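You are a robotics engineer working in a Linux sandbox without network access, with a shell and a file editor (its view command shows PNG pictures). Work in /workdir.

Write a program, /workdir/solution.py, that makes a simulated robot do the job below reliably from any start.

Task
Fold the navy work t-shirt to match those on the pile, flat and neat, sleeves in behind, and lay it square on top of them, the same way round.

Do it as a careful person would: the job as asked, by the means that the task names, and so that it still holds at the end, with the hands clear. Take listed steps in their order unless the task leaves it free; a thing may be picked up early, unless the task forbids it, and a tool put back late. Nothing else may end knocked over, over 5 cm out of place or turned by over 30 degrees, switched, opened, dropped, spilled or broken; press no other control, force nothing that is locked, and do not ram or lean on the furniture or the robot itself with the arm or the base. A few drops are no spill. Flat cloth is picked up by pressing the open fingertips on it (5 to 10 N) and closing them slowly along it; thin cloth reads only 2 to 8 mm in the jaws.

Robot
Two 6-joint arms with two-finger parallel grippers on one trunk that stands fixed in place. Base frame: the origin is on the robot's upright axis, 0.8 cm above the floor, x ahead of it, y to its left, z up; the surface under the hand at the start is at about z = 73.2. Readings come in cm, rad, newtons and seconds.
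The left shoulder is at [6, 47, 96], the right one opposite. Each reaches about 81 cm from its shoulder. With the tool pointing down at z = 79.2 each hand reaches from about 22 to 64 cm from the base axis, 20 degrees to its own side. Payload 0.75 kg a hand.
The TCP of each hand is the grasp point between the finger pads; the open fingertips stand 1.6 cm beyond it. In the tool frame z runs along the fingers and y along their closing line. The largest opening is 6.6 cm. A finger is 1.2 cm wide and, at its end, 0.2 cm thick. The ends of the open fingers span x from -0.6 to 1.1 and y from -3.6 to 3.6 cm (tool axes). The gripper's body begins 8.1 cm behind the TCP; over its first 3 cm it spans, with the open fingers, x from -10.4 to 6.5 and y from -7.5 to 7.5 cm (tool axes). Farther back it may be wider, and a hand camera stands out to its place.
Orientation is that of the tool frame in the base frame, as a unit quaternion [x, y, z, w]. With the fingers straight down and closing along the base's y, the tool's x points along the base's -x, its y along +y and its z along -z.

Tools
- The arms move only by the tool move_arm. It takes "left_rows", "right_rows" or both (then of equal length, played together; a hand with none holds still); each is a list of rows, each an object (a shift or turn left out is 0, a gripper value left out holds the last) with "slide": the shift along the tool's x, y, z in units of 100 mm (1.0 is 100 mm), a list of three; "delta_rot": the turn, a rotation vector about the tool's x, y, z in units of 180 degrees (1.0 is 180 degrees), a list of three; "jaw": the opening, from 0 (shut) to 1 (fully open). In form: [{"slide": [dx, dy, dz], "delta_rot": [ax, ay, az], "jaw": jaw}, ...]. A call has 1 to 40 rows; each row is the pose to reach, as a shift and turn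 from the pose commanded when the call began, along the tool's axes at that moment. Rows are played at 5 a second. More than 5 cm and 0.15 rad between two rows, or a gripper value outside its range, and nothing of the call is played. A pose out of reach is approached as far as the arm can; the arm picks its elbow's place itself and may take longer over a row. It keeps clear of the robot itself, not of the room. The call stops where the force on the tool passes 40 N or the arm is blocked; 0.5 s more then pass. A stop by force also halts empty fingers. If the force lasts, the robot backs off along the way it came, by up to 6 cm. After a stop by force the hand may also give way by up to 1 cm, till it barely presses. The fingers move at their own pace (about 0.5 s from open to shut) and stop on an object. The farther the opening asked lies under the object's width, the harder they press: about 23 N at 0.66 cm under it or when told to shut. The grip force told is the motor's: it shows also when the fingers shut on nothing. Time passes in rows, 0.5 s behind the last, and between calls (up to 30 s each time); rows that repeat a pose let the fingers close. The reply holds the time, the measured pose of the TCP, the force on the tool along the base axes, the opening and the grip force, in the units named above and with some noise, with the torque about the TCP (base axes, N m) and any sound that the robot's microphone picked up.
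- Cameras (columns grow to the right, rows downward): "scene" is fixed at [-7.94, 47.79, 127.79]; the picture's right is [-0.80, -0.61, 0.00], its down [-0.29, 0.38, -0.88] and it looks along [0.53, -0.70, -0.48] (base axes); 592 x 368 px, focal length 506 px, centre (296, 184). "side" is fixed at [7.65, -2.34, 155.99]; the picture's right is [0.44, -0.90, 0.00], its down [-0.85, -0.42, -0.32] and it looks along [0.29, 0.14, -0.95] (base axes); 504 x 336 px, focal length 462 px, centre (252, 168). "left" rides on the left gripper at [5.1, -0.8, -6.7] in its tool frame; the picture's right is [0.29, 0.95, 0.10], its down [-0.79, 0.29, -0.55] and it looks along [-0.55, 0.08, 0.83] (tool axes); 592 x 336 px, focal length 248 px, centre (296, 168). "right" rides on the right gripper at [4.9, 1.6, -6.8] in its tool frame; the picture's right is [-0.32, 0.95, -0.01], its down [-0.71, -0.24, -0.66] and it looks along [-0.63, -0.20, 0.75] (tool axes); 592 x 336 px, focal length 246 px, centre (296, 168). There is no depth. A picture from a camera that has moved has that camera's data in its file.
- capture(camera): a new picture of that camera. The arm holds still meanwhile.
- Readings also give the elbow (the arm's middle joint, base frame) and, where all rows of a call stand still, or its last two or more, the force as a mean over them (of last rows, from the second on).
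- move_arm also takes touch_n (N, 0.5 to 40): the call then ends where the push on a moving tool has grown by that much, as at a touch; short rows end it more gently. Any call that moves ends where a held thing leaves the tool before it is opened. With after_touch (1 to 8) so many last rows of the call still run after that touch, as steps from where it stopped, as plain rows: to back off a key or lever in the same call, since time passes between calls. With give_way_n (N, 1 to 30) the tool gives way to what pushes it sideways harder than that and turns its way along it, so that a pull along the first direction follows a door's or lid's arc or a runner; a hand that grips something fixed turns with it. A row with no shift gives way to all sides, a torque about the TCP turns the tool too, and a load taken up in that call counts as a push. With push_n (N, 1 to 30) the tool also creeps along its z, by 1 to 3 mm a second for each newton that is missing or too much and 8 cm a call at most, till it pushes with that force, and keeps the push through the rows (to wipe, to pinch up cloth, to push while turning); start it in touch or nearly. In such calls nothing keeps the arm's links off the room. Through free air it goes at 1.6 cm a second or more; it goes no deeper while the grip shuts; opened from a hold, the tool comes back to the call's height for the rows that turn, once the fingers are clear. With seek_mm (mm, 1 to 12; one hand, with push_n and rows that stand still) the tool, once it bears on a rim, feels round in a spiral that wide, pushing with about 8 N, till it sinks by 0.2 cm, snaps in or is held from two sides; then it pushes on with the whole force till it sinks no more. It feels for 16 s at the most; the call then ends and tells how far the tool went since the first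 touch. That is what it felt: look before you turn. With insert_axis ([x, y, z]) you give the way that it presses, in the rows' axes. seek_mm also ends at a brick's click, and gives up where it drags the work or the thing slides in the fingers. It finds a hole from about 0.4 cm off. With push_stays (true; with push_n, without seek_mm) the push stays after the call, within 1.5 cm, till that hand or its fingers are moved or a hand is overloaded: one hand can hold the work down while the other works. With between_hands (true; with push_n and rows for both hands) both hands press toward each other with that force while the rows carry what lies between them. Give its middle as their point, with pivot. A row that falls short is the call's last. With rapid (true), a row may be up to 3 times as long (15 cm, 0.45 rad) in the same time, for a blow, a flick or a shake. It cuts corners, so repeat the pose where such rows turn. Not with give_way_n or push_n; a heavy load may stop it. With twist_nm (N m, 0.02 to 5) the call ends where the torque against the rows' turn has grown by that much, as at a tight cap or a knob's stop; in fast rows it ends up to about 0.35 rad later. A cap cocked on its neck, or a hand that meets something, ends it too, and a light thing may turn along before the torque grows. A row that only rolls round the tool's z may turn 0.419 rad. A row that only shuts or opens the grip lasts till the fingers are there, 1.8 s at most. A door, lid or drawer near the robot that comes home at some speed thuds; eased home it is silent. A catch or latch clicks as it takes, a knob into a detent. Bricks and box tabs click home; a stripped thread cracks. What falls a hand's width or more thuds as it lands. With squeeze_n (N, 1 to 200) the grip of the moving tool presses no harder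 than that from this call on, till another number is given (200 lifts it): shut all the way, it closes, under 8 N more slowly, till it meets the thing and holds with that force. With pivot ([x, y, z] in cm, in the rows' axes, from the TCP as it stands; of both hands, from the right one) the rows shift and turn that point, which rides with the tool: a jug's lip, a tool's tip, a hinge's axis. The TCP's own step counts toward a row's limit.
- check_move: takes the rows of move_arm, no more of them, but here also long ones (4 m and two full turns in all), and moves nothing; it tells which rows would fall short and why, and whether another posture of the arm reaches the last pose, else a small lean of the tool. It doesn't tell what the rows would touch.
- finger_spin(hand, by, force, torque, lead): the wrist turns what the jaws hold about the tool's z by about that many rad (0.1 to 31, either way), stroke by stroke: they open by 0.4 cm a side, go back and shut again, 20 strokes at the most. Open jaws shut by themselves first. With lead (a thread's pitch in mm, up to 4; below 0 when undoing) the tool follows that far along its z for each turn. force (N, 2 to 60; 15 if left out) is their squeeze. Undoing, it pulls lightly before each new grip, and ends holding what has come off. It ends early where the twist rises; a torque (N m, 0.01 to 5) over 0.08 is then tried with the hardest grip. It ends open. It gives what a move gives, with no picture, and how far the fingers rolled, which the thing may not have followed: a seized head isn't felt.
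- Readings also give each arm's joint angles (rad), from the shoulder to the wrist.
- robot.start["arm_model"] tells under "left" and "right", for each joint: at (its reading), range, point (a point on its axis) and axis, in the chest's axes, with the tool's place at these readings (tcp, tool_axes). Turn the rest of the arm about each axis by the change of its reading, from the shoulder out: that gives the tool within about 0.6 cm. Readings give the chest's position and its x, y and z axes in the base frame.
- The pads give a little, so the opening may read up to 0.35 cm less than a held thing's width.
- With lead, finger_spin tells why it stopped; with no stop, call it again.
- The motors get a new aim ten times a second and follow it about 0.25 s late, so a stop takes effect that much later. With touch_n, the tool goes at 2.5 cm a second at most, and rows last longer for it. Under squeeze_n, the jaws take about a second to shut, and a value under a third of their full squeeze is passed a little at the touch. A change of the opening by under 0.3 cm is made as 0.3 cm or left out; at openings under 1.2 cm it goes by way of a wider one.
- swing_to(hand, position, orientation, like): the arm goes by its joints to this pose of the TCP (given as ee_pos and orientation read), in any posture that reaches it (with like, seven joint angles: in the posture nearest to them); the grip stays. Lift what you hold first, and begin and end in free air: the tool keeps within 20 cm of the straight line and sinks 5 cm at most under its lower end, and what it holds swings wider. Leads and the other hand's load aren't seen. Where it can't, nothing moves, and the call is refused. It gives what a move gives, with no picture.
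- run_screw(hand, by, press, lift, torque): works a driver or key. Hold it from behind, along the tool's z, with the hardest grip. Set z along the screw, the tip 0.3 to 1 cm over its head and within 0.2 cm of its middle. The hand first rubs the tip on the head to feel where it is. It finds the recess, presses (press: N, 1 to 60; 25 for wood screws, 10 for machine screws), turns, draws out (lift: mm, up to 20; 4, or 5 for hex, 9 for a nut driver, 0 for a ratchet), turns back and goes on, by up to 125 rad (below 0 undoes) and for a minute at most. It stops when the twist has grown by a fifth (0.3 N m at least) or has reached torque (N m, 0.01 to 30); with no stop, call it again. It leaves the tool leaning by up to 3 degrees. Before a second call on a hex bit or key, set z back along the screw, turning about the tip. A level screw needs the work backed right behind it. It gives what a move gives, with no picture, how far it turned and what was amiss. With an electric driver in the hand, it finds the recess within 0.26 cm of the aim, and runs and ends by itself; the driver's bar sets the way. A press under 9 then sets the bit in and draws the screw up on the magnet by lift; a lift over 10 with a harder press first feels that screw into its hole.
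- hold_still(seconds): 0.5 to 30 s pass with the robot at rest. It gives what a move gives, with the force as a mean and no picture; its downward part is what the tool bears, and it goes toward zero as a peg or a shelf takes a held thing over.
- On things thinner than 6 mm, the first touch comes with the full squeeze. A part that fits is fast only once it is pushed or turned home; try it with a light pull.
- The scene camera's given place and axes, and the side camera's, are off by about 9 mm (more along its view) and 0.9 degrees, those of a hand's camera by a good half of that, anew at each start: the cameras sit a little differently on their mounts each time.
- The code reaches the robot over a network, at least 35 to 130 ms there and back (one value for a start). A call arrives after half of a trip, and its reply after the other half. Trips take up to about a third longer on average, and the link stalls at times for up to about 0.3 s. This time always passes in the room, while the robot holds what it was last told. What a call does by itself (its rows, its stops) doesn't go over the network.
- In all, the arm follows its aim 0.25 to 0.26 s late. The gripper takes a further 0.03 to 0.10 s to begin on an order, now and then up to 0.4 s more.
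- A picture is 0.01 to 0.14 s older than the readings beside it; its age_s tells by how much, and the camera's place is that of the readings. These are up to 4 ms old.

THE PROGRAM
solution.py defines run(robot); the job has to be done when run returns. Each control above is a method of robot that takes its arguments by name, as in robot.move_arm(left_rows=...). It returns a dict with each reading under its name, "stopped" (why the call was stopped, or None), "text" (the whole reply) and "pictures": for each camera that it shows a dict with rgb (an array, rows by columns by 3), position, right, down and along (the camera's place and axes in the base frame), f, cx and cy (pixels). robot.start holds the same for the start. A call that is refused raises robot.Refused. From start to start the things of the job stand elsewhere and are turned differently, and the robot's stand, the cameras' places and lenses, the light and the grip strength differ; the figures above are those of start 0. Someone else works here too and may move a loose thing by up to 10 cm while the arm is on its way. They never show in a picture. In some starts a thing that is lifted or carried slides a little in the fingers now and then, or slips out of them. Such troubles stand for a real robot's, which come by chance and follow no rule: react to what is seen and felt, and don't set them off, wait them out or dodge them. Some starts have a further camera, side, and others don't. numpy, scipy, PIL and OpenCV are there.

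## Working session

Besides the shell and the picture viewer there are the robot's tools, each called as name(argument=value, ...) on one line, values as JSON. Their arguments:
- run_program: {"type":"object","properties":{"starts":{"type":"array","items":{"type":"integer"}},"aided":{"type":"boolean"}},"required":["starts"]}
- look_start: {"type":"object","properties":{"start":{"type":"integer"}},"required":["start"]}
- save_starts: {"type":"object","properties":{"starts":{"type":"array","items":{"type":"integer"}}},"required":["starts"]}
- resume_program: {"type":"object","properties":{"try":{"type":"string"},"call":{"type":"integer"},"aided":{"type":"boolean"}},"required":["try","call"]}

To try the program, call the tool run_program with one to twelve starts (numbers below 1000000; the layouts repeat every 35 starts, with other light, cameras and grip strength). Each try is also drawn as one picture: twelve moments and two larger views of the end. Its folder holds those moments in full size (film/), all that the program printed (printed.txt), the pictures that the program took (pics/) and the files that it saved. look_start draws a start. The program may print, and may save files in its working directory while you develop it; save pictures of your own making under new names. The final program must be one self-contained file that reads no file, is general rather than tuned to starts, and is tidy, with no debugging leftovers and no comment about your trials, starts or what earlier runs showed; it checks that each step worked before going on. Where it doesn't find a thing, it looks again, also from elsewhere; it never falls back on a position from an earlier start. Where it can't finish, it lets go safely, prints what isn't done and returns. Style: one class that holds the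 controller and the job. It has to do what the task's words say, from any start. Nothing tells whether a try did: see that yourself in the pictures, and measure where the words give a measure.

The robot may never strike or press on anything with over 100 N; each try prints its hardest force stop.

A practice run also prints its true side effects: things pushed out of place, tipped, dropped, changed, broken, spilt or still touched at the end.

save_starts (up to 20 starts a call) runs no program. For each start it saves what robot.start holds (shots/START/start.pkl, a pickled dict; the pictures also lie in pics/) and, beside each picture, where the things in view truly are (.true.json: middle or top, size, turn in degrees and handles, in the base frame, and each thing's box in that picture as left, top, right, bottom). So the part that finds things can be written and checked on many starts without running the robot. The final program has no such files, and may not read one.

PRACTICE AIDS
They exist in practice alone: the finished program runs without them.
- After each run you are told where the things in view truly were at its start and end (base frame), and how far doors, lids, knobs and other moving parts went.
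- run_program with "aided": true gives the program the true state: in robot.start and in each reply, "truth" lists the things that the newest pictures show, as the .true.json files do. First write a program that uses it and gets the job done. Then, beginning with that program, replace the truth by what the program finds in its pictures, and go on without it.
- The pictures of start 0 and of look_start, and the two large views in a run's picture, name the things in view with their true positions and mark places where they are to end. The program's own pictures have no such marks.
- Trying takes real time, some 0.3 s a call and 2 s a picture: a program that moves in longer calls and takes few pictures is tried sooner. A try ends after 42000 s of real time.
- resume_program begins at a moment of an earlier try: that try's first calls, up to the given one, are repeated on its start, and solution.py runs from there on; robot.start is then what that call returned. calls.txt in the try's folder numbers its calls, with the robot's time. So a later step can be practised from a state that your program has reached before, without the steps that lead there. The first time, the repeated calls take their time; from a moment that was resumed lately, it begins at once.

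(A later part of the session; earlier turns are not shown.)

```bash
cd /workdir && wc -l src/*.py && cat src/var.json
```

```text
  146 src/1_head.py
  166 src/2_motion.py
  139 src/3_vision.py
  116 src/4_find.py
  197 src/5_job.py
   94 src/9_debug.py
  858 total
{"all": {}, "5": {"tl": 1, "inset": 2, "lift": 21}, "3": {"tl": 2.5, "inset": 2, "lift": 18}, "26": {"tl": 1, "inset": 3.2, "lift": 24}, "9": {"tl": 2.5, "inset": 3.2, "lift": 21}, "30": {"tl": 1, "inset": 2, "lift": 18}, "28": {"tl": 2.5, "inset": 2, "lift": 24}, "21": {"tl": 1, "inset": 3.2, "lift": 21}, "2": {"tl": 2.5, "inset": 3.2, "lift": 18}, "1": {"tl": 1, "inset": 2, "lift": 24}, "7": {"tl": 2.5, "inset": 2, "lift": 21}, "10": {"tl": 1, "inset": 3.2, "lift": 18}, "23": {"tl": 2.5, "inset": 3.2, "lift": 24}}
```

```bash
cd /workdir && cat src/1_head.py src/2_motion.py
```

```text
"""Folds a crumpled t-shirt like those on the pile and lays it square on top of them.

Lengths are in cm and headings in degrees, in the base frame; heights count from the table top.
"""
import itertools

import cv2
import numpy as np
from scipy import ndimage
from scipy.optimize import least_squares
from scipy.spatial.transform import Rotation

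# The robot: arm lengths, the beam that carries the arms, and points round a gripper (tool axes, from the finger tips).
HANDS = ('left', 'right')
SIDE = {'left': 1, 'right': -1}
SHOULDER = {'left': np.array([6., 47., 96.]), 'right': np.array([6., -47., 96.])}
UPPER, FORE, WRIST, TIP, ELBOW_OFFSET, REACH = 30.59, 30.0, 19.98, 1.6, 0.197, 59.2
BEAM_X, BEAM_Z = 18.2, 87.2
HULL = np.array([*itertools.product((-10.4, -2, 6.5), (-7.5, 0, 7.5), (-9.7, -12.7)),
                 *itertools.product((-4, 4), (-4, 4), (-17, -21.6))])
UP = np.array([0., 0., 1.])

# Likely size of the errors that calibration finds. Arm: joint zeros, joint give, camera mount. Fixed camera: its pose.
ARM_DOUBT = np.r_[np.radians([.5, .5, .7, 2.5, 1.5, 3, .4, .4, 1.5, 1, .4, .4, .4]), .3, .3, .3]
FIXED_DOUBT = np.diag([.01, .01, .01, .8, .8, .8])
ERRORS = {'left': slice(0, 16), 'right': slice(16, 32), 'scene': slice(32, 38), 'side': slice(38, 44)}

# The chart, a view of the table from straight above: its columns run along x, its rows along y.
CELL, ORIGIN, CHART = 0.2, np.array([6., -80.]), (440, 750)

# The shirt, lying flat.
HEM, LENGTH, COLLAR = 46.5, 69., 14.

# The pile: its pose while the shirt is folded onto it, and the square of the mean radius of its friction on the table.
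DOCK, FRICTION_AREA = (np.array([44.5, -21.5]), -90.), 175.


class Setback(Exception):
    """A step has not worked."""


def unit(v):
    return np.asarray(v, float) / max(np.linalg.norm(v), 1e-9)


def heading(angle):
    return np.array([np.cos(np.radians(angle)), np.sin(np.radians(angle))])


def bearing(v):
    return np.degrees(np.arctan2(v[1], v[0]))


def wrap(angle):
    return (angle + 180) % 360 - 180


def offset(point, angle, ahead, left=0.):
    """The place so far ahead and to the left of point, for someone who faces along angle."""
    return np.asarray(point[:2], float) + ahead * heading(angle) + left * heading(angle + 90)


def arc(start, end, share):
    """The pose at that share of the steady shift and turn from one pose, a (place, heading), to another."""
    shift, turn = end[0] - start[0], end[1] - start[1]
    chord = share * np.sinc(share * turn / 360) / np.sinc(turn / 360) * np.linalg.norm(shift)
    return offset(start[0], bearing(shift) + (share - 1) * turn / 2, chord), start[1] + share * turn


def local(points, place, angle):
    """How far points lie ahead and to the left of a place, for someone who faces along angle."""
    return (np.asarray(points) - place) @ np.array([heading(angle), heading(angle + 90)]).T


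def disk(radius):
    size = 2 * int(round(radius / CELL)) + 1
    return cv2.getStructuringElement(cv2.MORPH_ELLIPSE, (size, size))


def places(mask):
    """Where the set cells of a chart lie."""
    return ORIGIN + CELL * np.argwhere(mask)[:, ::-1]


def sample(chart, points):
    """What a chart holds at these places."""
    cells = np.clip(np.rint((np.asarray(points) - ORIGIN) / CELL).astype(int), 0, np.array(CHART) - 1)
    return chart[cells[..., 1], cells[..., 0]]


def attitude(yaw, lean=0., toward=0.):
    """Tool axes: fingers down, turned by yaw, then leaned with the tips toward a bearing."""
    lean, toward = np.radians(lean), np.radians(toward)
    tilt = np.stack([lean * np.sin(toward), -lean * np.cos(toward), 0 * lean * toward], -1)
    turn = Rotation.from_rotvec(tilt) * Rotation.from_euler('z', yaw, degrees=True)
    return turn.as_matrix() @ np.diag([-1., 1., -1.])


def arm_shape(hand, tip, along):
    """For tools that point along these ways: wrist from the shoulder, upper arm's angle from upright, forearm's way."""
    wrist = tip - (WRIST + TIP) * along - SHOULDER[hand]
    span, out = np.linalg.norm(wrist, axis=1), np.hypot(wrist[:, 0], wrist[:, 1])
    bend = np.arccos(np.clip((span ** 2 - UPPER ** 2 - FORE ** 2) / (2 * UPPER * FORE), -1, 1))
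    upper = np.arctan2(out, wrist[:, 2]) - np.arctan2(FORE * np.sin(bend), UPPER + FORE * np.cos(bend))
    return wrist, upper, np.c_[(np.sin(upper + bend) / out)[:, None] * wrist[:, :2], np.cos(upper + bend)]


def strain(hand, tip, axes, floor):
    """How far each attitude is from being usable with the finger tips at tip; 0 where it is."""
    wrist, upper, fore = arm_shape(hand, tip, axes[:, :, 2])
    pitch = np.arccos(np.clip((fore * axes[:, :, 2]).sum(1), -1, 1))
    hull = tip + np.einsum('nij,kj->nki', axes, HULL)
    beam = np.minimum(BEAM_X - hull[..., 0], BEAM_Z - hull[..., 2]).max(1)
    over = [np.linalg.norm(wrist, axis=1) - REACH, 20 * (upper - ELBOW_OFFSET - 1.17), 10 * (pitch - 2.08), beam,
            floor + 2.0 - hull[..., 2].min(1)]
    return np.maximum(over, 0).sum(0)


def posture(hand, tip, yaw, floor, level=False, tilt=0.):
    """The least leaning attitude that reaches tip, and its strain. level keeps both fingers equally high."""
    if level:
        lean = np.arange(-40., 48.)
        toward, cost = np.full(len(lean), float(yaw)), abs(lean)
    else:
        lean, side = (g.ravel() for g in np.meshgrid(np.arange(0., 110., 2.), np.arange(-180., 180., 15.)))
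        toward = bearing(tip - SHOULDER[hand]) + side
        cost = np.linalg.norm((lean * heading(toward)).T - tilt * heading(yaw), axis=1) * (1 + abs(side) / 300)
    axes = attitude(yaw, lean, toward)
    bad = strain(hand, tip, axes, floor)
    best = np.argmin(1e4 * bad + cost)
    return axes[best], bad[best]


def levers(hand, tip, axes, point):
    """How each of an arm's errors turns (rows 0 to 2) and shifts (rows 3 to 5) a point that rides on its tool."""
    (wrist,), _, (fore,) = arm_shape(hand, tip, axes[None, :, 2])
    across = unit(np.cross(UP, wrist))
    pitch = np.cross(fore, axes[:, 2])
    pitch = unit(pitch * np.sign(pitch @ across) + 0.05 * across)
    hinges = np.array([UP, across, across, fore, pitch, axes[:, 2]])
    pivots = SHOULDER[hand] + np.array([0 * UP, 0 * UP, wrist - FORE * fore, wrist, wrist, wrist])
    joints = np.hstack([hinges, np.cross(hinges, point - pivots)]).T
    load = np.cross(hinges, tip - pivots)[:, 2] / [1, 50, 40, 10, 10, 1]
    return np.hstack([joints, (joints * load)[:, 1:5], np.kron(np.eye(2), axes)]) * ARM_DOUBT


class ShirtFolder:
    """The controller and the job."""

    def __init__(self, robot):
        self.robot = robot
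        self.state = dict(robot.start)
        self.errors = np.zeros(ERRORS['side'].stop)
        self.sent = {h: self.reading(h) for h in HANDS}
        self.aim = dict(self.sent)
        self.yaw, self.tilt = dict.fromkeys(HANDS, 0.), dict.fromkeys(HANDS, 0.)
        self.table = 74.
        self.edge = self.size = self.badge_to_fold = self.height = self.home = self.pile = self.heap = None

    # ---------------------------------------------------------------- moving

    def reading(self, hand):
        """The finger tips and the tool's axes as the motors tell them."""
        axes = Rotation.from_quat(self.state[hand + '_orientation']).as_matrix()
        return np.array(self.state[hand + '_ee_pos']) + TIP * axes[:, 2], axes

    def amend(self, hand, pose, sign):
        """Turns a pose as read into the true one (sign 1), or a true one into what to ask for (sign -1)."""
        tip, axes = pose
        change = sign * levers(hand, tip, axes, tip)[:, :10] @ self.errors[ERRORS[hand]][:10]
        return tip + change[3:], Rotation.from_rotvec(change[:3]).as_matrix() @ axes

    def tip(self, hand):
        return self.amend(hand, self.reading(hand), 1)[0]

    def lag(self, hand):
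        return self.aim[hand][0] - self.tip(hand)

    def holds(self, hand):
        return 0.08 < self.state[hand + '_gripper_width'] < 2

    def easy_yaw(self, hand, place, yaw):
        """The yaw nearest to the given one with which both fingers reach down to a place."""
        return min(yaw + np.arange(-60., 61., 3.),
                   key=lambda a: 1e3 * posture(hand, np.r_[place, self.table - 0.5], a, self.table, True)[1] + abs(a - yaw))

    def swing(self, hand, tip, axes, yaw):
        """Takes an empty hand through free air to a pose."""
        pose = self.amend(hand, (np.array(tip, float), axes), -1)
        self.state.update(self.robot.swing_to(hand=hand, position=(pose[0] - TIP * pose[1][:, 2]).tolist(),
                                              orientation=Rotation.from_matrix(pose[1]).as_quat().tolist()))
        self.sent[hand], self.aim[hand], self.yaw[hand] = pose, (np.array(tip, float), axes), yaw
        self.arrived([hand])

    def arrived(self, hands):
        """Raises a setback if the last move has ended early."""
        self.rep('move', hands)  #D
        why = self.state['stopped'] or next((k for k in self.state if 'out of reach' in k), None)
        if why:
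            self.state = {k: v for k, v in self.state.items() if 'out of reach' not in k}
            for hand in hands:
                self.sent[hand] = self.reading(hand)
                self.aim[hand] = self.amend(hand, self.sent[hand], 1)
            raise Setback(f'a move ended early ({why})')

    def glide(self, goals, step=4.5, jaw=None, hold=0, **options):
        """Moves along straight lines, step a row. goals: for each hand equally many (finger tips, tool axes)."""
        paths = {h: [self.sent[h]] for h in goals}
        for poses in zip(*goals.values()):
            ends = {h: self.amend(h, pose, -1) for h, pose in zip(goals, poses)}
            moves = {h: (tip - paths[h][-1][0], Rotation.from_matrix(axes @ paths[h][-1][1].T).as_rotvec())
                     for h, (tip, axes) in ends.items()}
            count = 1 + int(max(max(np.linalg.norm(shift) / step, np.linalg.norm(turn) / 0.14) - 0.02
                                for shift, turn in moves.values()))
            for h, (shift, turn) in moves.items():
                tip, axes = paths[h][-1]
                paths[h] += [(tip + t * shift, Rotation.from_rotvec(t * turn).as_matrix() @ axes)
                             for t in np.arange(1, count + 1) / count]
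        paths = {h: path[1:] + path[-1:] * hold for h, path in paths.items()}
        self.aim.update({h: poses[-1] for h, poses in goals.items()})
        grip = {} if jaw is None else {'jaw': float(jaw)}
        for first in range(0, max(map(len, paths.values())), 40):
            rows = {}
            for h, path in paths.items():
                (tip0, axes0), part = self.sent[h], path[first:first + 40]
                rows[h + '_rows'] = [
                    {'slide': (axes0.T @ (tip - tip0 - TIP * (axes - axes0)[:, 2]) / 10).tolist(),
                     'delta_rot': (Rotation.from_matrix(axes0.T @ axes).as_rotvec() / np.pi).tolist(), **grip}
                    for tip, axes in part]
            self.state.update(self.robot.move_arm(**rows, **options))
            self.sent.update({h: path[:first + 40][-1] for h, path in paths.items()})
            self.arrived(list(goals))

    def go(self, ways, step=4.5, **options):
        """ways: for each hand equally many (x, y, height[, yaw]). The tools lean only as far as they must."""
        at = {h: np.r_[self.aim[h][0], self.yaw[h], self.tilt[h]] for h in ways}
        goals = {h: [] for h in ways}
        for points in zip(*ways.values()):
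            ends = {h: np.r_[p, (at[h][3], 0)[len(p) - 3:]] + [0, 0, self.table, 0, 0] for h, p in zip(ways, points)}
            count = 1 + int(max(max(np.linalg.norm((ends[h] - at[h])[:3]) / (2 * step), abs(ends[h] - at[h])[3] / 45)
                                for h in ways))
            for h, t in itertools.product(ways, np.arange(1, count + 1) / count):
                *tip, yaw, tilt = at[h] + t * (ends[h] - at[h])
                goals[h].append((np.array(tip), posture(h, np.array(tip), yaw, self.table, tilt=tilt)[0]))
                if (b := strain(h, np.array(tip), goals[h][-1][1][None], self.table)[0]) > 0: log('  !! strain', h, np.array(tip), b)  #D
            at = ends
        for h in ways:
            self.yaw[h], self.tilt[h] = at[h][3:]
        self.glide(goals, step, **options)

    def carry(self, ways, **options):
        """Moves the hands that hold the shirt, and checks that they still do."""
        self.go(ways, **options)
        if not all(map(self.holds, ways)):
            raise Setback('the shirt has slipped out of the fingers')

    def press(self, spots, height=0., jaw=0., level=True, force=5.):
        """Sets the finger tips down on what lies at about that height. spots: for each hand (place, yaw)."""
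        poses, ways = {}, {}
        for h, (place, yaw) in spots.items():
            tip = np.r_[place, self.table + height]
            axes, bad = posture(h, tip, yaw, self.table + height, level)
            if bad > 0.8:
                raise Setback(f'the {h} hand cannot reach {np.round(place)}')
            tip += UP * max(-1.1 * axes[2, 0], 0.6 * axes[2, 0])
            above = tip + 3 * UP - 8 * axes[:, 2]
            poses[h], self.yaw[h] = (tip, axes), yaw
            ways[h] = [(above, posture(h, above, yaw, self.table, level)[0]), (tip + 2 * UP, axes)]
        self.glide(ways, jaw=jaw)
        free = {h: self.state[h + '_force'][2] for h in spots}
        poses = {h: (tip + self.lag(h) * [0.7, 0.7, 0], axes) for h, (tip, axes) in poses.items()}
        self.glide({h: [(tip + d * UP, axes) for d in (1.6, 0.9, 0.15)] for h, (tip, axes) in poses.items()})
        for _ in range(10):
            lack = {h: force + free[h] - self.state[h + '_force'][2] for h in spots}
            deeper = {h: [(self.aim[h][0] - UP * (0.25 + min(f, 6) / 15), self.aim[h][1])]
                      for h, f in lack.items() if f > 0}
            if not deeper:
                return
            self.glide(deeper)
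        raise Setback('the finger tips have met nothing')

    def pinch(self, spots, opening=1., enough=0.12, height=0.):
        """Pinches up flat cloth, till the fingers hold enough of it. spots: for each hand (place, yaw)."""
        for more in (0, 1, 2):
            self.press(spots, height, jaw=min(1, opening + 0.2 * more), force=5 + 2 * more)
            down = {h: self.aim[h] for h in spots}
            self.glide({h: [(tip + d * UP, axes) for d in (0, 0, 1, 3)] for h, (tip, axes) in down.items()},
                       jaw=0, squeeze_n=60)
            log('PINCH', self.stage, more, {h: self.state[h + '_gripper_width'] for h in spots})  #D
            spots = {h: spots[h] for h in spots if self.state[h + '_gripper_width'] < (enough if more < 2 else 0.08)}
            if not spots:
                return
            self.glide({h: [(down[h][0] + 1.5 * UP, down[h][1])] for h in spots}, jaw=opening)
        raise Setback('a pinch has caught no cloth')

    def let_go(self, ways, opening=0.45):
        """Opens the hands and lifts them off. ways: for each hand the level shift with which it leaves."""
        goals = {}
        for h, way in ways.items():
            tip, axes = self.aim[h]
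            end = tip + np.r_[2 * way, 10]
            goals[h] = [(tip, axes), (tip + np.r_[0.6 * way, 0.8], axes), (tip + np.r_[way, 2.5], axes),
                        (end, posture(h, end, self.yaw[h], self.table)[0])]
        self.glide(goals, jaw=opening)

    def feel(self, place, height):
        """The z of the surface at a place, by touch."""
        self.press({'right': (place, 0.)}, height + 0.6, jaw=0.2, level=False)
        z = self.tip('right')[2]
        self.go({'right': [(*place, 14)]})
        return z
```

```bash
cd /workdir && cat src/5_job.py
```

```text
    # ---------------------------------------------------------------- the job

    def survey(self):
        """Looks over the table from many sides, calibrates on that, and measures table and pile."""
        self.mark('survey')  #D
        views = []
        for hand in HANDS:
            self.swing(hand, (30, 45 * SIDE[hand], 113.4), attitude(0.), 0.)
            views.append(self.shoot(hand))
        fixed = [self.shoot(camera) for camera in ('scene', 'side') if camera in self.robot.start['pictures']]
        for hand in HANDS:
            for x, y, z, yaw, lean in ((35, 35, 116.4, -45., 0.), (42, 30, 114.4, -90., 0.), (42, 20, 104.4, -90., 15.),
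                                       (34, 12, 104.4, 0., 15.), (39.5, 8, 93.5, 0., 20.), (41.5, 40, 108.4, 0., 15.)):
                yaw *= SIDE[hand]
                self.swing(hand, (x, y * SIDE[hand], z), attitude(yaw, lean, yaw + 180), yaw)
                views.append(self.shoot(hand))
        if not self.calibrate(views + fixed):
            raise Setback('the pictures do not fit together')
        self.edge = self.find_edge(views)
        if not self.measure_pile(views[1:2] + views[-6:]):
            raise Setback('the pile is not in sight')
        cloth, bare, _ = self.chart(views)
        self.home, self.heap = self.pile, places(self.beside_pile(cloth)).mean(0)
        free = places(cv2.erode(np.uint8(bare), disk(3.5)))
        spot = free[np.linalg.norm(free - (36, -22), axis=1).argmin()]
        top = self.feel(offset(self.pile[0], self.pile[1], -8), 4)
        self.table = self.feel(spot, 0)
        self.height = top - self.table
        log('table', self.table, 'height', self.height, 'edge', self.edge.c, 'heap', self.heap); self.truth()  #D
        return views

    def find_pile(self, middle, angle, height=2.5):
        """Looks where the pile is, starting from where it should be."""
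        views = []
        for ahead in (-7, 3):
            views += self.look({'right': offset(middle, angle, ahead, -2)}, 44)
            middle, angle, fit = self.match_pile(views, middle, angle, height)
            log('pile', middle, '%.1f fit %.2f' % (angle, fit)); self.truth(0)  #D
            if fit > 0.2:
                self.pile = middle, angle
                return views
        raise Setback('the pile is not in sight')

    def stroke(self, start, end, on_top):
        """The way (x, y, yaw) of finger tips that slide the pile along an arc, from its top or its side, and its cost."""
        shift, turn = end[0] - start[0], end[1] - start[1]
        way = wrap(bearing(shift) - start[1] - turn / 2)
        lever = FRICTION_AREA * np.radians(turn) * np.sinc(turn / 360) / (np.linalg.norm(shift) + 0.01)
        if on_top:
            half, across, face = self.size / 2 - 3.5, heading(way - 90), 0
            grip = lever * half ** 2 * across / np.sum((half * across) ** 2)
            faults = list(abs(grip) - half)
        else:
            face = np.clip(90 * round(way / 90), -90, 90)
            back, half = self.size[::-1 if face else 1] / 2
            ahead, left = heading(way - face)
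            aside = -(lever + back * left) / max(ahead, 0.1)
            grip = offset((0, 0), face, -back, np.clip(aside, 4.5 - half, half - 4.5))
            faults = [abs(aside) - half + 3.5, (abs(way - face) - 22) / 3]
        poses = [arc(start, end, t) for t in np.linspace(0, 1, 7)]
        path = np.array([(*offset(*pose, *grip), pose[1] + face) for pose in poses])
        out = path[:, :2] - SHOULDER['right'][:2]
        faults += [np.linalg.norm(out, axis=1).max() - (64 if on_top else 56), 27 - path[:, 0].min(),
                   (not on_top) * (abs(bearing(out.T) - path[:, 2]).max() - 160) / 3]
        return path, 20 + np.linalg.norm(np.diff(path[:, :2], axis=0), axis=1).sum() + 30 * np.maximum(faults, 0).sum()

    def slide_pile(self, goal, on_top):
        """Slides the pile to a pose, stroke by stroke, looking after each where it has got to."""
        for _ in range(6):
            shift, turn = goal[0] - self.pile[0], goal[1] - self.pile[1]
            if np.linalg.norm(shift) < 2.5 and abs(turn) < (6 if on_top else 10):
                return
            plans = [(goal, *self.stroke(self.pile, goal, on_top))]
            for *aside, share in itertools.product(range(-12, 13, 2), range(-12, 13, 2), (0.2, 0.35, 0.5, 0.65, 0.8)):
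                via = goal[0] - shift / 2 + aside, goal[1] - share * turn
                if self.home[0][1] - 5 < via[0][1] < DOCK[0][1] + 2 and via[0][0] > self.edge(via[0][1]) + 17:
                    path, cost = self.stroke(self.pile, via, on_top)
                    plans.append((via, path, cost + self.stroke(via, goal, on_top)[1]))
            end, path, cost = min(plans, key=lambda plan: plan[2])
            log('stroke', self.pile, end, 'cost %.0f' % cost, path[[0, -1]].ravel())  #D
            if on_top:
                self.press({'right': (path[0, :2], 0.)}, self.height, jaw=0.2, level=False)
                path[-1, :2] += unit(path[-1, :2] - path[-2, :2])
                z = self.aim['right'][0][2] - self.table
                self.go({'right': [(x, y, z) for x, y, _ in path[1:]]}, step=3)
                self.go({'right': [(*path[-1, :2], 14)]})
            else:
                first, last = ((*offset(p, p[2], -5.5),) for p in path[[0, -1]])
                self.go({'right': [(*first, 18, path[0, 2]), (*first, 2), *((x, y, 2, yaw) for x, y, yaw in path),
                                   (*last, 3), (*last, 18)]}, step=3, jaw=1)
            self.find_pile(*end, 2.5 if on_top else 5)
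        raise Setback('the pile does not slide to its place')

    def fetch_pile(self, pin):
        """Brings the pile to where both hands reach it, while the left hand keeps the shirt in its place."""
        self.mark('fetch')  #D
        self.go({'right': [(36, -22, 28)]})
        self.press({'left': (pin, 20.)}, level=False)
        self.slide_pile(DOCK, True)
        self.go({'left': [(*pin, 12)]})

    def spread(self, views):
        """Lifts the shirt by the corners of its hem, and lays it face up with the collar toward the robot."""
        self.mark('spread')  #D
        close = self.look({h: self.heap + (-8, 14 * SIDE[h]) for h in HANDS})
        try:
            corners = self.hem_corners(close)
        except Setback:
            corners = self.hem_corners(views + close)
        log('corners', corners); self.truth()  #D
        yaw = bearing(corners['left'] - corners['right']) - 90
        self.pinch({h: (offset(corners[h], yaw, max(var('cx', 0.6), 20.3 - corners[h][0]), -0.4 * SIDE[h]), yaw) for h in HANDS}, 0.6)
        neck, axis = np.array([max(29., self.edge(0) + 4.5), var('neck', 0.5)]), 8.

        def both(points, half, twist):
            return {h: [(*offset(neck, axis, ahead, half * SIDE[h]), max(z, self.height + 2.5) if h == 'right' else z,
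                         axis + twist * SIDE[h] * np.clip((70 - z) / 25, 0, 1)) for ahead, z in points] for h in HANDS}

        self.carry(both([(5, 35), (0, 70), (-7, 72)], HEM / 2 - 1, 0), hold=2)
        self.carry(both([(-3, 69), (13, 58), (25, 48), (8, 31), (34, 3), (37, 1.5)], HEM / 2 - var('slack', 1.), var('twist', 80)), step=3.5)
        self.let_go({h: np.array([0.5, 0.5 * SIDE[h]]) for h in HANDS})
        return neck, offset(neck, axis, 37, HEM / 2)

    def fold_sides(self, neck, corner):
        """Hangs the shirt from one fold line, and lays it down out and back, so that both sides end up beneath."""
        self.mark('sides')  #D
        views = self.look({'left': corner + (-8, -6), 'right': neck + (4, 4)})
        self.spy(); self.truth()  #D
        tip, shoulder, hem = self.fold_line(views, neck, corner)
        self.fetch_pile((tip + shoulder) / 2 + (2, -1))
        self.mark('sides')  #D
        hem = self.fold_line(self.look({'left': corner + (-8, -6), 'right': neck + (4, 4)}), neck, corner)[2]
        self.spy(); self.truth()  #D
        self.pinch({'left': (hem, self.easy_yaw('left', hem, 5.)), 'right': (shoulder, self.easy_yaw('right', shoulder, 10.))}, var('op2', 0.8))
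        span = LENGTH - var('span', 4.8) - var('hin', 3.)
        end = offset(*self.pile, self.size[0] / 2 + var('over', -1.) - span / 2, var('near', 0.9) - self.size[1] / 2)
        out = self.pile[1] + 90
        start = (shoulder + hem) / 2
        rise = {'left': 0, 'right': self.height * var('rise', 0.9)}
        stages = ((0.2, 46, 25, 18), (0.6, span - 4.5, 58, 42), (1, span, out + 90, 55))
        self.carry({h: [(*offset(start + t * (end - start), angle, SIDE[h] * gap / 2), z + rise[h], angle)
                        for t, gap, angle, z in stages] for h in HANDS}, hold=3)
        self.spy()  #D
        turn = {'left': self.size[1] + var('tl', 2.), 'right': self.size[1] + var('tr', 3.5)}

        def both(points):
            return {h: [(*offset(end, out, ahead + k * turn[h], SIDE[h] * span / 2), z + k * turn[h] + rise[h])
                        for k, ahead, z in points] for h in HANDS}

        self.carry(both([(0, 4, 52), (1, 4, -5), (1, -7, -0.5), (1, -12, -6), (0, 3, 4), (0, 0, 1.5)]), step=3.2)
        self.let_go({h: np.array([0, 0.7 * SIDE[h]]) for h in HANDS})

    def tuck_hem(self):
        """Lifts the shirt at the last fold, draws its lower half onto the pile, and lays the upper half back over it."""
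        self.mark('strip')  #D
        angle = self.pile[1]
        fold = offset(*self.pile, -self.size[0] / 2)
        views = self.look({'left': offset(fold, angle, -14), 'right': offset(fold, angle, 21)}, 44)
        self.spy(); self.truth()  #D
        ahead, near, far = self.measure_strip(views)
        self.mark('stack')  #D
        inset = var('inset', 2.2)
        aside = {'left': max(near + inset, 1.5 - self.size[1] / 2), 'right': min(far - inset, self.size[1] / 2 - 1.5)}
        spots = {h: offset(fold, angle, ahead, aside[h]) for h in HANDS}
        yaws = {'left': self.easy_yaw('left', spots['left'], angle + 90), 'right': angle + 98}
        self.go({'right': [(*spots['right'], 22, yaws['right'])]})
        self.pinch({h: (spots[h], yaws[h]) for h in HANDS}, enough=0.47, height=self.height)
        half, centre = (aside['right'] - aside['left']) / 2 + var('taut', 0.8), (aside['right'] + aside['left'] - near - far) / 2

        def both(points):
            return {h: [(*offset(fold, angle, u, centre - half * SIDE[h]), self.height + z) for u, z in points] for h in HANDS}

        lift = var('lift', 21)
        self.carry(both([(ahead + 2, 6), (min(ahead + 0.8 * lift, 22), lift + 1.5)]), step=3, hold=1)
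        self.spy('side', 'scene'); self.truth()  #D
        self.carry(both([(4, 5.5), (var('end', 0.5), 3)]), step=2.5)
        self.spy()  #D
        self.let_go({h: offset((0, 0), angle, -1.2, -0.6 * SIDE[h]) for h in HANDS})
        self.mark('check')  #D
        self.go({'left': [(34, 30, 30, 0)]})
        self.match_pile(self.look({'right': offset(*self.pile, -7)}, 44) + self.look({'right': offset(*self.pile, 7)}, 44), *self.pile, 5); self.truth()  #D

    def run(self):
        try:
            where = self.spread(self.survey())
            self.fold_sides(*where)
            self.tuck_hem()
            self.mark('return')  #D
            self.slide_pile(self.home, False)
            self.spy('side', 'scene'); self.truth()  #D
        except (Setback, self.robot.Refused) as trouble:
            print(f'Not done: {trouble}')
            log('TROUBLE', trouble); self.spy('side', 'left', 'right')  #D


def run(robot):
    ShirtFolder(robot).run()
```

```bash
cd /workdir && cat src/3_vision.py src/4_find.py
```

```text
    # ---------------------------------------------------------------- seeing

    def shoot(self, camera):
        """A picture, with how the robot's errors bear on the pose of its camera."""
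        view = dict(self.robot.capture(camera=camera)['pictures'][camera])
        view['position'] = np.array(view['position'], float)
        view['levers'] = np.zeros((6, len(self.errors)))
        view['levers'][:, ERRORS[camera]] = (levers(camera, *self.reading(camera), view['position'])
                                             if camera in HANDS else FIXED_DOUBT)
        self.keep(view, camera)  #D
        return view

    def look(self, spots, height=40.):
        """Pictures from above. spots: for each hand the place that it is to see."""
        goals = {}
        for h, spot in spots.items():
            way = np.asarray(spot, float) - SHOULDER[h][:2]
            for lean in (15., 10., 5., 0., -6., -12.):
                out = np.linalg.norm(way) + 5 - lean / 6 - height * np.tan(np.radians(24 - lean))
                tip = np.r_[offset(SHOULDER[h], bearing(way), np.clip(out, 26, 46)), self.table + height - 8]
                tip[0] = max(tip[0], 27)
                axes = attitude(bearing(way), lean, bearing(way) + 180)
                if strain(h, tip, axes[None], self.table)[0] == 0:
                    break
            goals[h], self.yaw[h] = [(tip, axes)], bearing(way)
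        self.glide(goals, jaw=1, hold=1)
        return [self.shoot(h) for h in spots]

    def flatten(self, view, image, height):
        """Draws an image of a view onto the chart, as if all that it shows lay at that height."""
        change = view['levers'] @ self.errors
        axes = Rotation.from_rotvec(change[:3]).apply([view['right'], view['down'], view['along']])
        lens = np.array([[view['f'], 0, view['cx']], [0, view['f'], view['cy']], [0, 0, 1]])
        plane = np.c_[[CELL, 0, 0], [0, CELL, 0], np.r_[ORIGIN, self.table + height] - view['position'] - change[3:]]
        return cv2.warpPerspective(image, lens @ axes @ plane, CHART, flags=cv2.INTER_LINEAR | cv2.WARP_INVERSE_MAP)

    def colours(self, view, height):
        """Charts of where one view shows navy cloth, and where something light: the table, or the print."""
        rgb = self.flatten(view, cv2.GaussianBlur(np.float32(view['rgb']), (0, 0), 0.7), height)
        some = rgb[::6, ::6].reshape(-1, 3)
        some = some[some.min(1) > 0]
        if len(some) < 50:
            return np.zeros((2, *rgb.shape[:2]), bool)
        white = np.median(some[some.min(1) >= np.percentile(some.min(1), 92)], 0)
        red, green, blue = cv2.split(rgb / white + np.float32(0.03))
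        navy = np.uint8((blue > 1.3 * red) & (blue > 1.2 * green))
        navy = cv2.dilate(cv2.morphologyEx(navy, cv2.MORPH_OPEN, disk(CELL)), disk(CELL)) > 0
        return navy, green > 0.6

    def chart(self, views, height=0.4):
        """Charts of the cloth, of the bare table round it and of the light print on it, as the views agree on them."""
        navy, light = np.any([self.colours(view, height) for view in views], 0)
        cloth = cv2.morphologyEx(np.uint8(navy), cv2.MORPH_CLOSE, disk(0.6)) > 0
        cloth = ndimage.binary_fill_holes(cloth & ~light)
        self.show(views, height, cloth, light)  #D
        return cloth, light & ~cloth, light & cloth

    def landmarks(self, view):
        """Marks on the cloth that can be found again in other views: chart places, rays as read, descriptions."""
        grey = np.log(self.flatten(view, np.float32(view['rgb']).mean(2), 3) + 12)
        grey = np.uint8(np.clip(128 + 170 * (grey - cv2.GaussianBlur(grey, (0, 0), 12)), 0, 255))
        near = cv2.morphologyEx(np.uint8(self.colours(view, 3)[0]), cv2.MORPH_CLOSE, np.ones((31, 31)))
        sift = cv2.SIFT_create(600, contrastThreshold=0.02)
        marks = {k.pt: cv2.KeyPoint(*k.pt, k.size, 0, k.response, k.octave)
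                 for k in sift.detect(grey, cv2.dilate(near, disk(0.4)))}
        if len(marks) < 6:
            return None
        marks, looks = sift.compute(grey, list(marks.values()))
        spots = ORIGIN + CELL * np.array([k.pt for k in marks])
        rays = np.c_[spots, np.full(len(spots), self.table + 3)] - view['position']
        return spots, rays / np.linalg.norm(rays, axis=1)[:, None], np.sqrt(looks / looks.sum(1)[:, None])

    def calibrate(self, views):
        """Finds the errors of arms and cameras, and a first table height, by making the views' rays meet."""
        self.errors[:] = 0
        found = [(i, marks) for i, marks in enumerate(map(self.landmarks, views)) if marks]
        pairs = []
        for (i, (spots_i, rays_i, looks_i)), (j, (spots_j, rays_j, looks_j)) in itertools.combinations(found, 2):
            unlike = np.sqrt(np.maximum(2 - 2 * looks_i @ looks_j.T, 0))
            unlike[np.linalg.norm(spots_i[:, None] - spots_j, axis=2) > 14] = 9
            match, (best, second) = unlike.argmin(1), np.sort(unlike, 1)[:, :2].T
            good = np.flatnonzero((best < np.minimum(0.78 * second, 0.5)) & (best == unlike.min(0)[match]))
            if len(good) >= 6:
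                pairs += [(i, j, rays_i[k], rays_j[match[k]]) for k in good[::max(1, len(good) // 30)]]
        if len(pairs) < 200:
            return False
        i, j, rays_i, rays_j = map(np.array, zip(*pairs))
        effects, cameras = np.array([v['levers'] for v in views]), np.array([v['position'] for v in views])

        def meet(errors):
            change = effects @ errors
            turns, eyes = Rotation.from_rotvec(change[:, :3]), cameras + change[:, 3:]
            a, b, base = turns[i].apply(rays_i), turns[j].apply(rays_j), eyes[j] - eyes[i]
            normal, off_a, off_b = np.cross(a, b), np.cross(base, a), np.cross(base, b)
            miss = (normal * base).sum(1) / np.sqrt((off_a ** 2 + off_b ** 2).sum(1))
            return miss, eyes[i, 2] + a[:, 2] * (off_b * normal).sum(1) / (normal ** 2).sum(1)

        def costs(errors, scale):
            miss = meet(errors)[0] / scale
            return np.r_[np.sign(miss) * np.sqrt(2 * np.log1p(miss ** 2 / 2)), errors]

        for scale in (0.05, 0.015, 0.004):
            self.errors = least_squares(costs, self.errors, args=(scale,), max_nfev=25).x
        miss, z = meet(self.errors)
        self.table = np.percentile(z[abs(miss) < 0.005], 10) - 0.6
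        self.aim = {h: self.amend(h, self.sent[h], 1) for h in HANDS}
        log('calibrated', len(miss), 'inliers %.2f' % np.mean(abs(miss) < 0.008), 'z', np.percentile(z[abs(miss) < 0.005], [5, 10, 50]))  #D
        return np.mean(abs(miss) < 0.008) > 0.75

    @staticmethod
    def outline(mask):
        """The border of the largest patch of a chart, counterclockwise, a point each CELL."""
        contours = cv2.findContours(np.uint8(mask), cv2.RETR_EXTERNAL, cv2.CHAIN_APPROX_NONE)[0]
        border = max(contours, key=cv2.contourArea, default=())
        if len(border) < 200:
            raise Setback('the cloth is not in sight')
        line = ORIGIN + CELL * border[::1 if cv2.contourArea(border, True) > 0 else -1, 0]
        line = ndimage.gaussian_filter1d(line, 1, axis=0, mode='wrap')
        run = np.r_[0, np.cumsum(np.linalg.norm(np.diff(line, axis=0), axis=1))]
        return np.transpose([np.interp(np.arange(0, run[-1], CELL), run, c) for c in line.T])

    @staticmethod
    def corners(line, bare, least):
        """The indices at which an outline turns outward by at least that angle, with bare table round it."""
        span = int(1.6 / CELL)
        before, after = line - np.roll(line, span, 0), np.roll(line, -span, 0) - line
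        turn = wrap(bearing(after.T) - bearing(before.T))
        peaks = np.flatnonzero((turn > least) & (turn == ndimage.maximum_filter1d(turn, 2 * span, mode='wrap')))
        clear = sample(cv2.dilate(np.uint8(bare), disk(1.4)), line)
        return [k for k in peaks if clear.take(range(k - span, k + span), mode='wrap').mean() > 0.85]

    @staticmethod
    def patches(cloth):
        """The separate things in a chart of cloth, also where they touch, the largest first."""
        cores, count = ndimage.label(ndimage.distance_transform_edt(cloth) > 9 / CELL)
        gap, nearest = ndimage.distance_transform_edt(cores == 0, return_indices=True)
        owner = cores[tuple(nearest)] * (cloth & (gap < 25 / CELL))
        return sorted((owner == k + 1 for k in range(count)), key=np.sum, reverse=True)

    # ---------------------------------------------------------------- finding

    def find_edge(self, views):
        """The table's near edge, as x over y."""
        cloth, bare, _ = self.chart(views, 0)
        top = cv2.morphologyEx(np.uint8(cloth | bare), cv2.MORPH_CLOSE, disk(1))
        line = self.outline(cv2.morphologyEx(top, cv2.MORPH_OPEN, disk(3)))
        ys = [y for y in range(-40, 41, 2) if np.any(abs(line[:, 1] - y) < 0.5)]
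        near = np.float32([(line[abs(line[:, 1] - y) < 0.5, 0].min(), y) for y in ys])
        dx, dy, x, y = cv2.fitLine(near, cv2.DIST_L1, 0, 0.01, 0.01).ravel()
        return np.poly1d([dx / dy, x - y * dx / dy])

    @staticmethod
    def badge(marks):
        """The middle of the largest solid patch of print, if there is one."""
        labels, count = ndimage.label(cv2.morphologyEx(np.uint8(marks), cv2.MORPH_OPEN, disk(1.6)))
        return places(max((labels == k + 1 for k in range(count)), key=np.sum)).mean(0) if count else None

    def measure_pile(self, views):
        """Finds the pile, the printed patch that is all but a rectangle, and takes its measures."""
        cloth, _, marks = self.chart(views, 2.5)
        for patch in self.patches(cloth):
            points, badge = places(patch), self.badge(marks & patch)
            middle, size, angle = cv2.minAreaRect(np.float32(points))
            if badge is None or len(points) * CELL ** 2 < 0.82 * np.prod(size) or not 1.1 < max(size) / min(size) < 1.6:
                continue
            angle += 90 * (size[0] < size[1])
            angle += 180 * ((points.mean(0) - middle) @ heading(angle) > 0)
            band = abs((points - middle) @ heading(angle)) < 10
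            self.size = np.array([max(size), band.sum() * CELL ** 2 / 20])
            self.badge_to_fold = (badge - middle) @ heading(angle) + max(size) / 2
            self.pile = np.array(middle), wrap(angle)
            log('pile', self.pile, self.size, self.badge_to_fold)  #D
            return True
        return False

    def match_pile(self, views, middle, angle, height=2.5):
        """The pose, near the given one, at which the pile's rectangle fits the pictures best, and how well it fits."""
        cloth, bare, _ = self.chart(views, height)
        t = np.linspace(-0.85, 0.85, 12)
        rim = np.concatenate([np.c_[t, 0 * t + s][:, ::d] for s in (-1, 1) for d in (1, -1)])
        outward = np.trunc(rim)
        rim = rim * self.size / 2
        collar = outward[:, 0] > 0
        inner = np.r_[rim - outward * np.where(collar, 4.5, 0.6)[:, None], rim * 0.5]
        outer = rim + outward * 0.6
        cloth, bare = (cv2.GaussianBlur(np.float32(m), (0, 0), 2) for m in (cloth, bare))
        for step, count in ((0.8, 18), (0.15, 8)):
            grid = middle + step * np.array(list(itertools.product(range(-count, count + 1), repeat=2)))
            fits = []
            for a in angle + 2 * step * np.arange(-count, count + 1):
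                turn = np.array([heading(a), heading(a + 90)])
                inside, outside = grid[:, None] + inner @ turn, grid[:, None] + outer @ turn
                score = sample(bare, outside).mean(1) + sample(cloth - 2 * bare, inside).mean(1) - 1
                fits.append((score.max(), a, grid[score.argmax()]))
            fit, angle, middle = max(fits, key=lambda f: f[0])
        self.dots([offset(middle, angle, *(self.size / 2 * s)) for s in ((1, 1), (1, -1), (-1, -1), (-1, 1))], closed=True)  #D
        return middle, angle, fit

    def beside_pile(self, cloth, margin=2.):
        """A chart of cloth without the pile."""
        corners = [offset(*self.pile, *((self.size / 2 + margin) * s)) for s in ((1, 1), (1, -1), (-1, -1), (-1, 1))]
        rest = cv2.fillConvexPoly(np.uint8(cloth), np.int32((corners - ORIGIN) / CELL), 0)
        return next(iter(self.patches(rest > 0)), rest > 1)

    def hem_corners(self, views):
        """The two corners of the heap that lie toward the robot, far apart: for each hand its own."""
        cloth, bare, _ = self.chart(views)
        line = self.outline(self.beside_pile(cloth))
        corners = line[self.corners(line, bare, 42)]
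        self.dots(corners, (0, 255, 255))  #D
        pairs = [(a, b) for a, b in itertools.permutations(corners, 2)
                 if HEM / 2 < np.linalg.norm(a - b) < HEM + 2 and abs(bearing(a - b) - 90) < 70
                 and max((line - a) @ heading(bearing(a - b) + 90)) < 6]
        if not pairs:
            raise Setback('the corners of the hem are not in sight')
        return dict(zip(HANDS, min(pairs, key=lambda pair: sum(p[0] - self.edge(p[1]) for p in pair)
                                   - 0.7 * np.linalg.norm(pair[0] - pair[1]))))

    def fold_line(self, views, neck, corner):
        """On the shirt laid face up: where the left fold line meets shoulder and hem. neck and corner are guesses."""
        cloth, bare, _ = self.chart(views)
        line = self.outline(cloth)
        corners = self.corners(line, bare, 30)
        self.dots(line[corners], (0, 255, 255))  #D
        near = np.flatnonzero(np.linalg.norm(line - neck - (-3, COLLAR / 2 + 2), axis=1) < 10)
        hems = [k for k in corners if np.linalg.norm(line[k] - corner) < 12]
        if not len(near) or not hems:
            raise Setback('collar and hem are not both in sight')
        a = near[np.argmin(line[near] @ heading(5))]
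        seam = line.take(range(a, a - int(14 / CELL), -1), 0, mode='wrap')
        k = np.argmax(np.linalg.norm(seam - line[a], axis=1) > (self.size[1] - COLLAR) / 2 + var('sh', 0.9))
        shoulder = offset(seam[k], bearing(seam[k + 8] - seam[k - 8]), 0, -1.7)
        end = max(hems, key=lambda k: line[k] @ heading(55))
        hem = line.take(range(end, end - int(20 / CELL), -1), 0, mode='wrap')
        k = np.argmax(np.linalg.norm(hem - line[end], axis=1) > (HEM - self.size[1]) / 2 + var('hm', 1.7))
        hem = offset(hem[k], bearing(hem[k + 25] - hem[k - 25]), 0, -var('hin', 3.))
        self.dots([line[a], line[end], shoulder, hem])  #D
        log('fold line', line[a], line[end], shoulder, hem)  #D
        return line[a], shoulder, hem

    def measure_strip(self, views):
        """Where the last fold is to go, from the middle of the pile's folded end: how far ahead, and its ends' offsets."""
        origin = offset(*self.pile, -self.size[0] / 2), self.pile[1]
        badge = self.badge(self.chart(views, self.height + 1.5)[2])
        if badge is None:
            raise Setback('the print is not on top')
        badge = local(badge, *origin)
        line = local(self.outline(self.chart(views, 1.5)[0]), *origin)
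        sides = line[abs(line[:, 0] + 5) < 2, 1]
        near, far = np.median(sides[sides < 0]), np.median(sides[sides > 0])
        ahead = badge[0] - self.badge_to_fold - var('fold', 0.5)
        log('strip', badge, 'ahead %.1f near %.1f far %.1f hem %.1f collar %.1f' % (ahead, near, far, line[:, 0].min(), line[:, 0].max()), 'hem sides', line[line[:, 0] < -12, 1].min().round(1), line[line[:, 0] < -12, 1].max().round(1))  #D
        self.dots([offset(*origin, *p) for p in (badge, (ahead, near), (ahead, far))]); self.dots([offset(*self.pile, *(self.size / 2 * s)) for s in ((1, 1), (1, -1), (-1, -1), (-1, 1))], closed=True)  #D
        return max(ahead, 3.8), near, far
```

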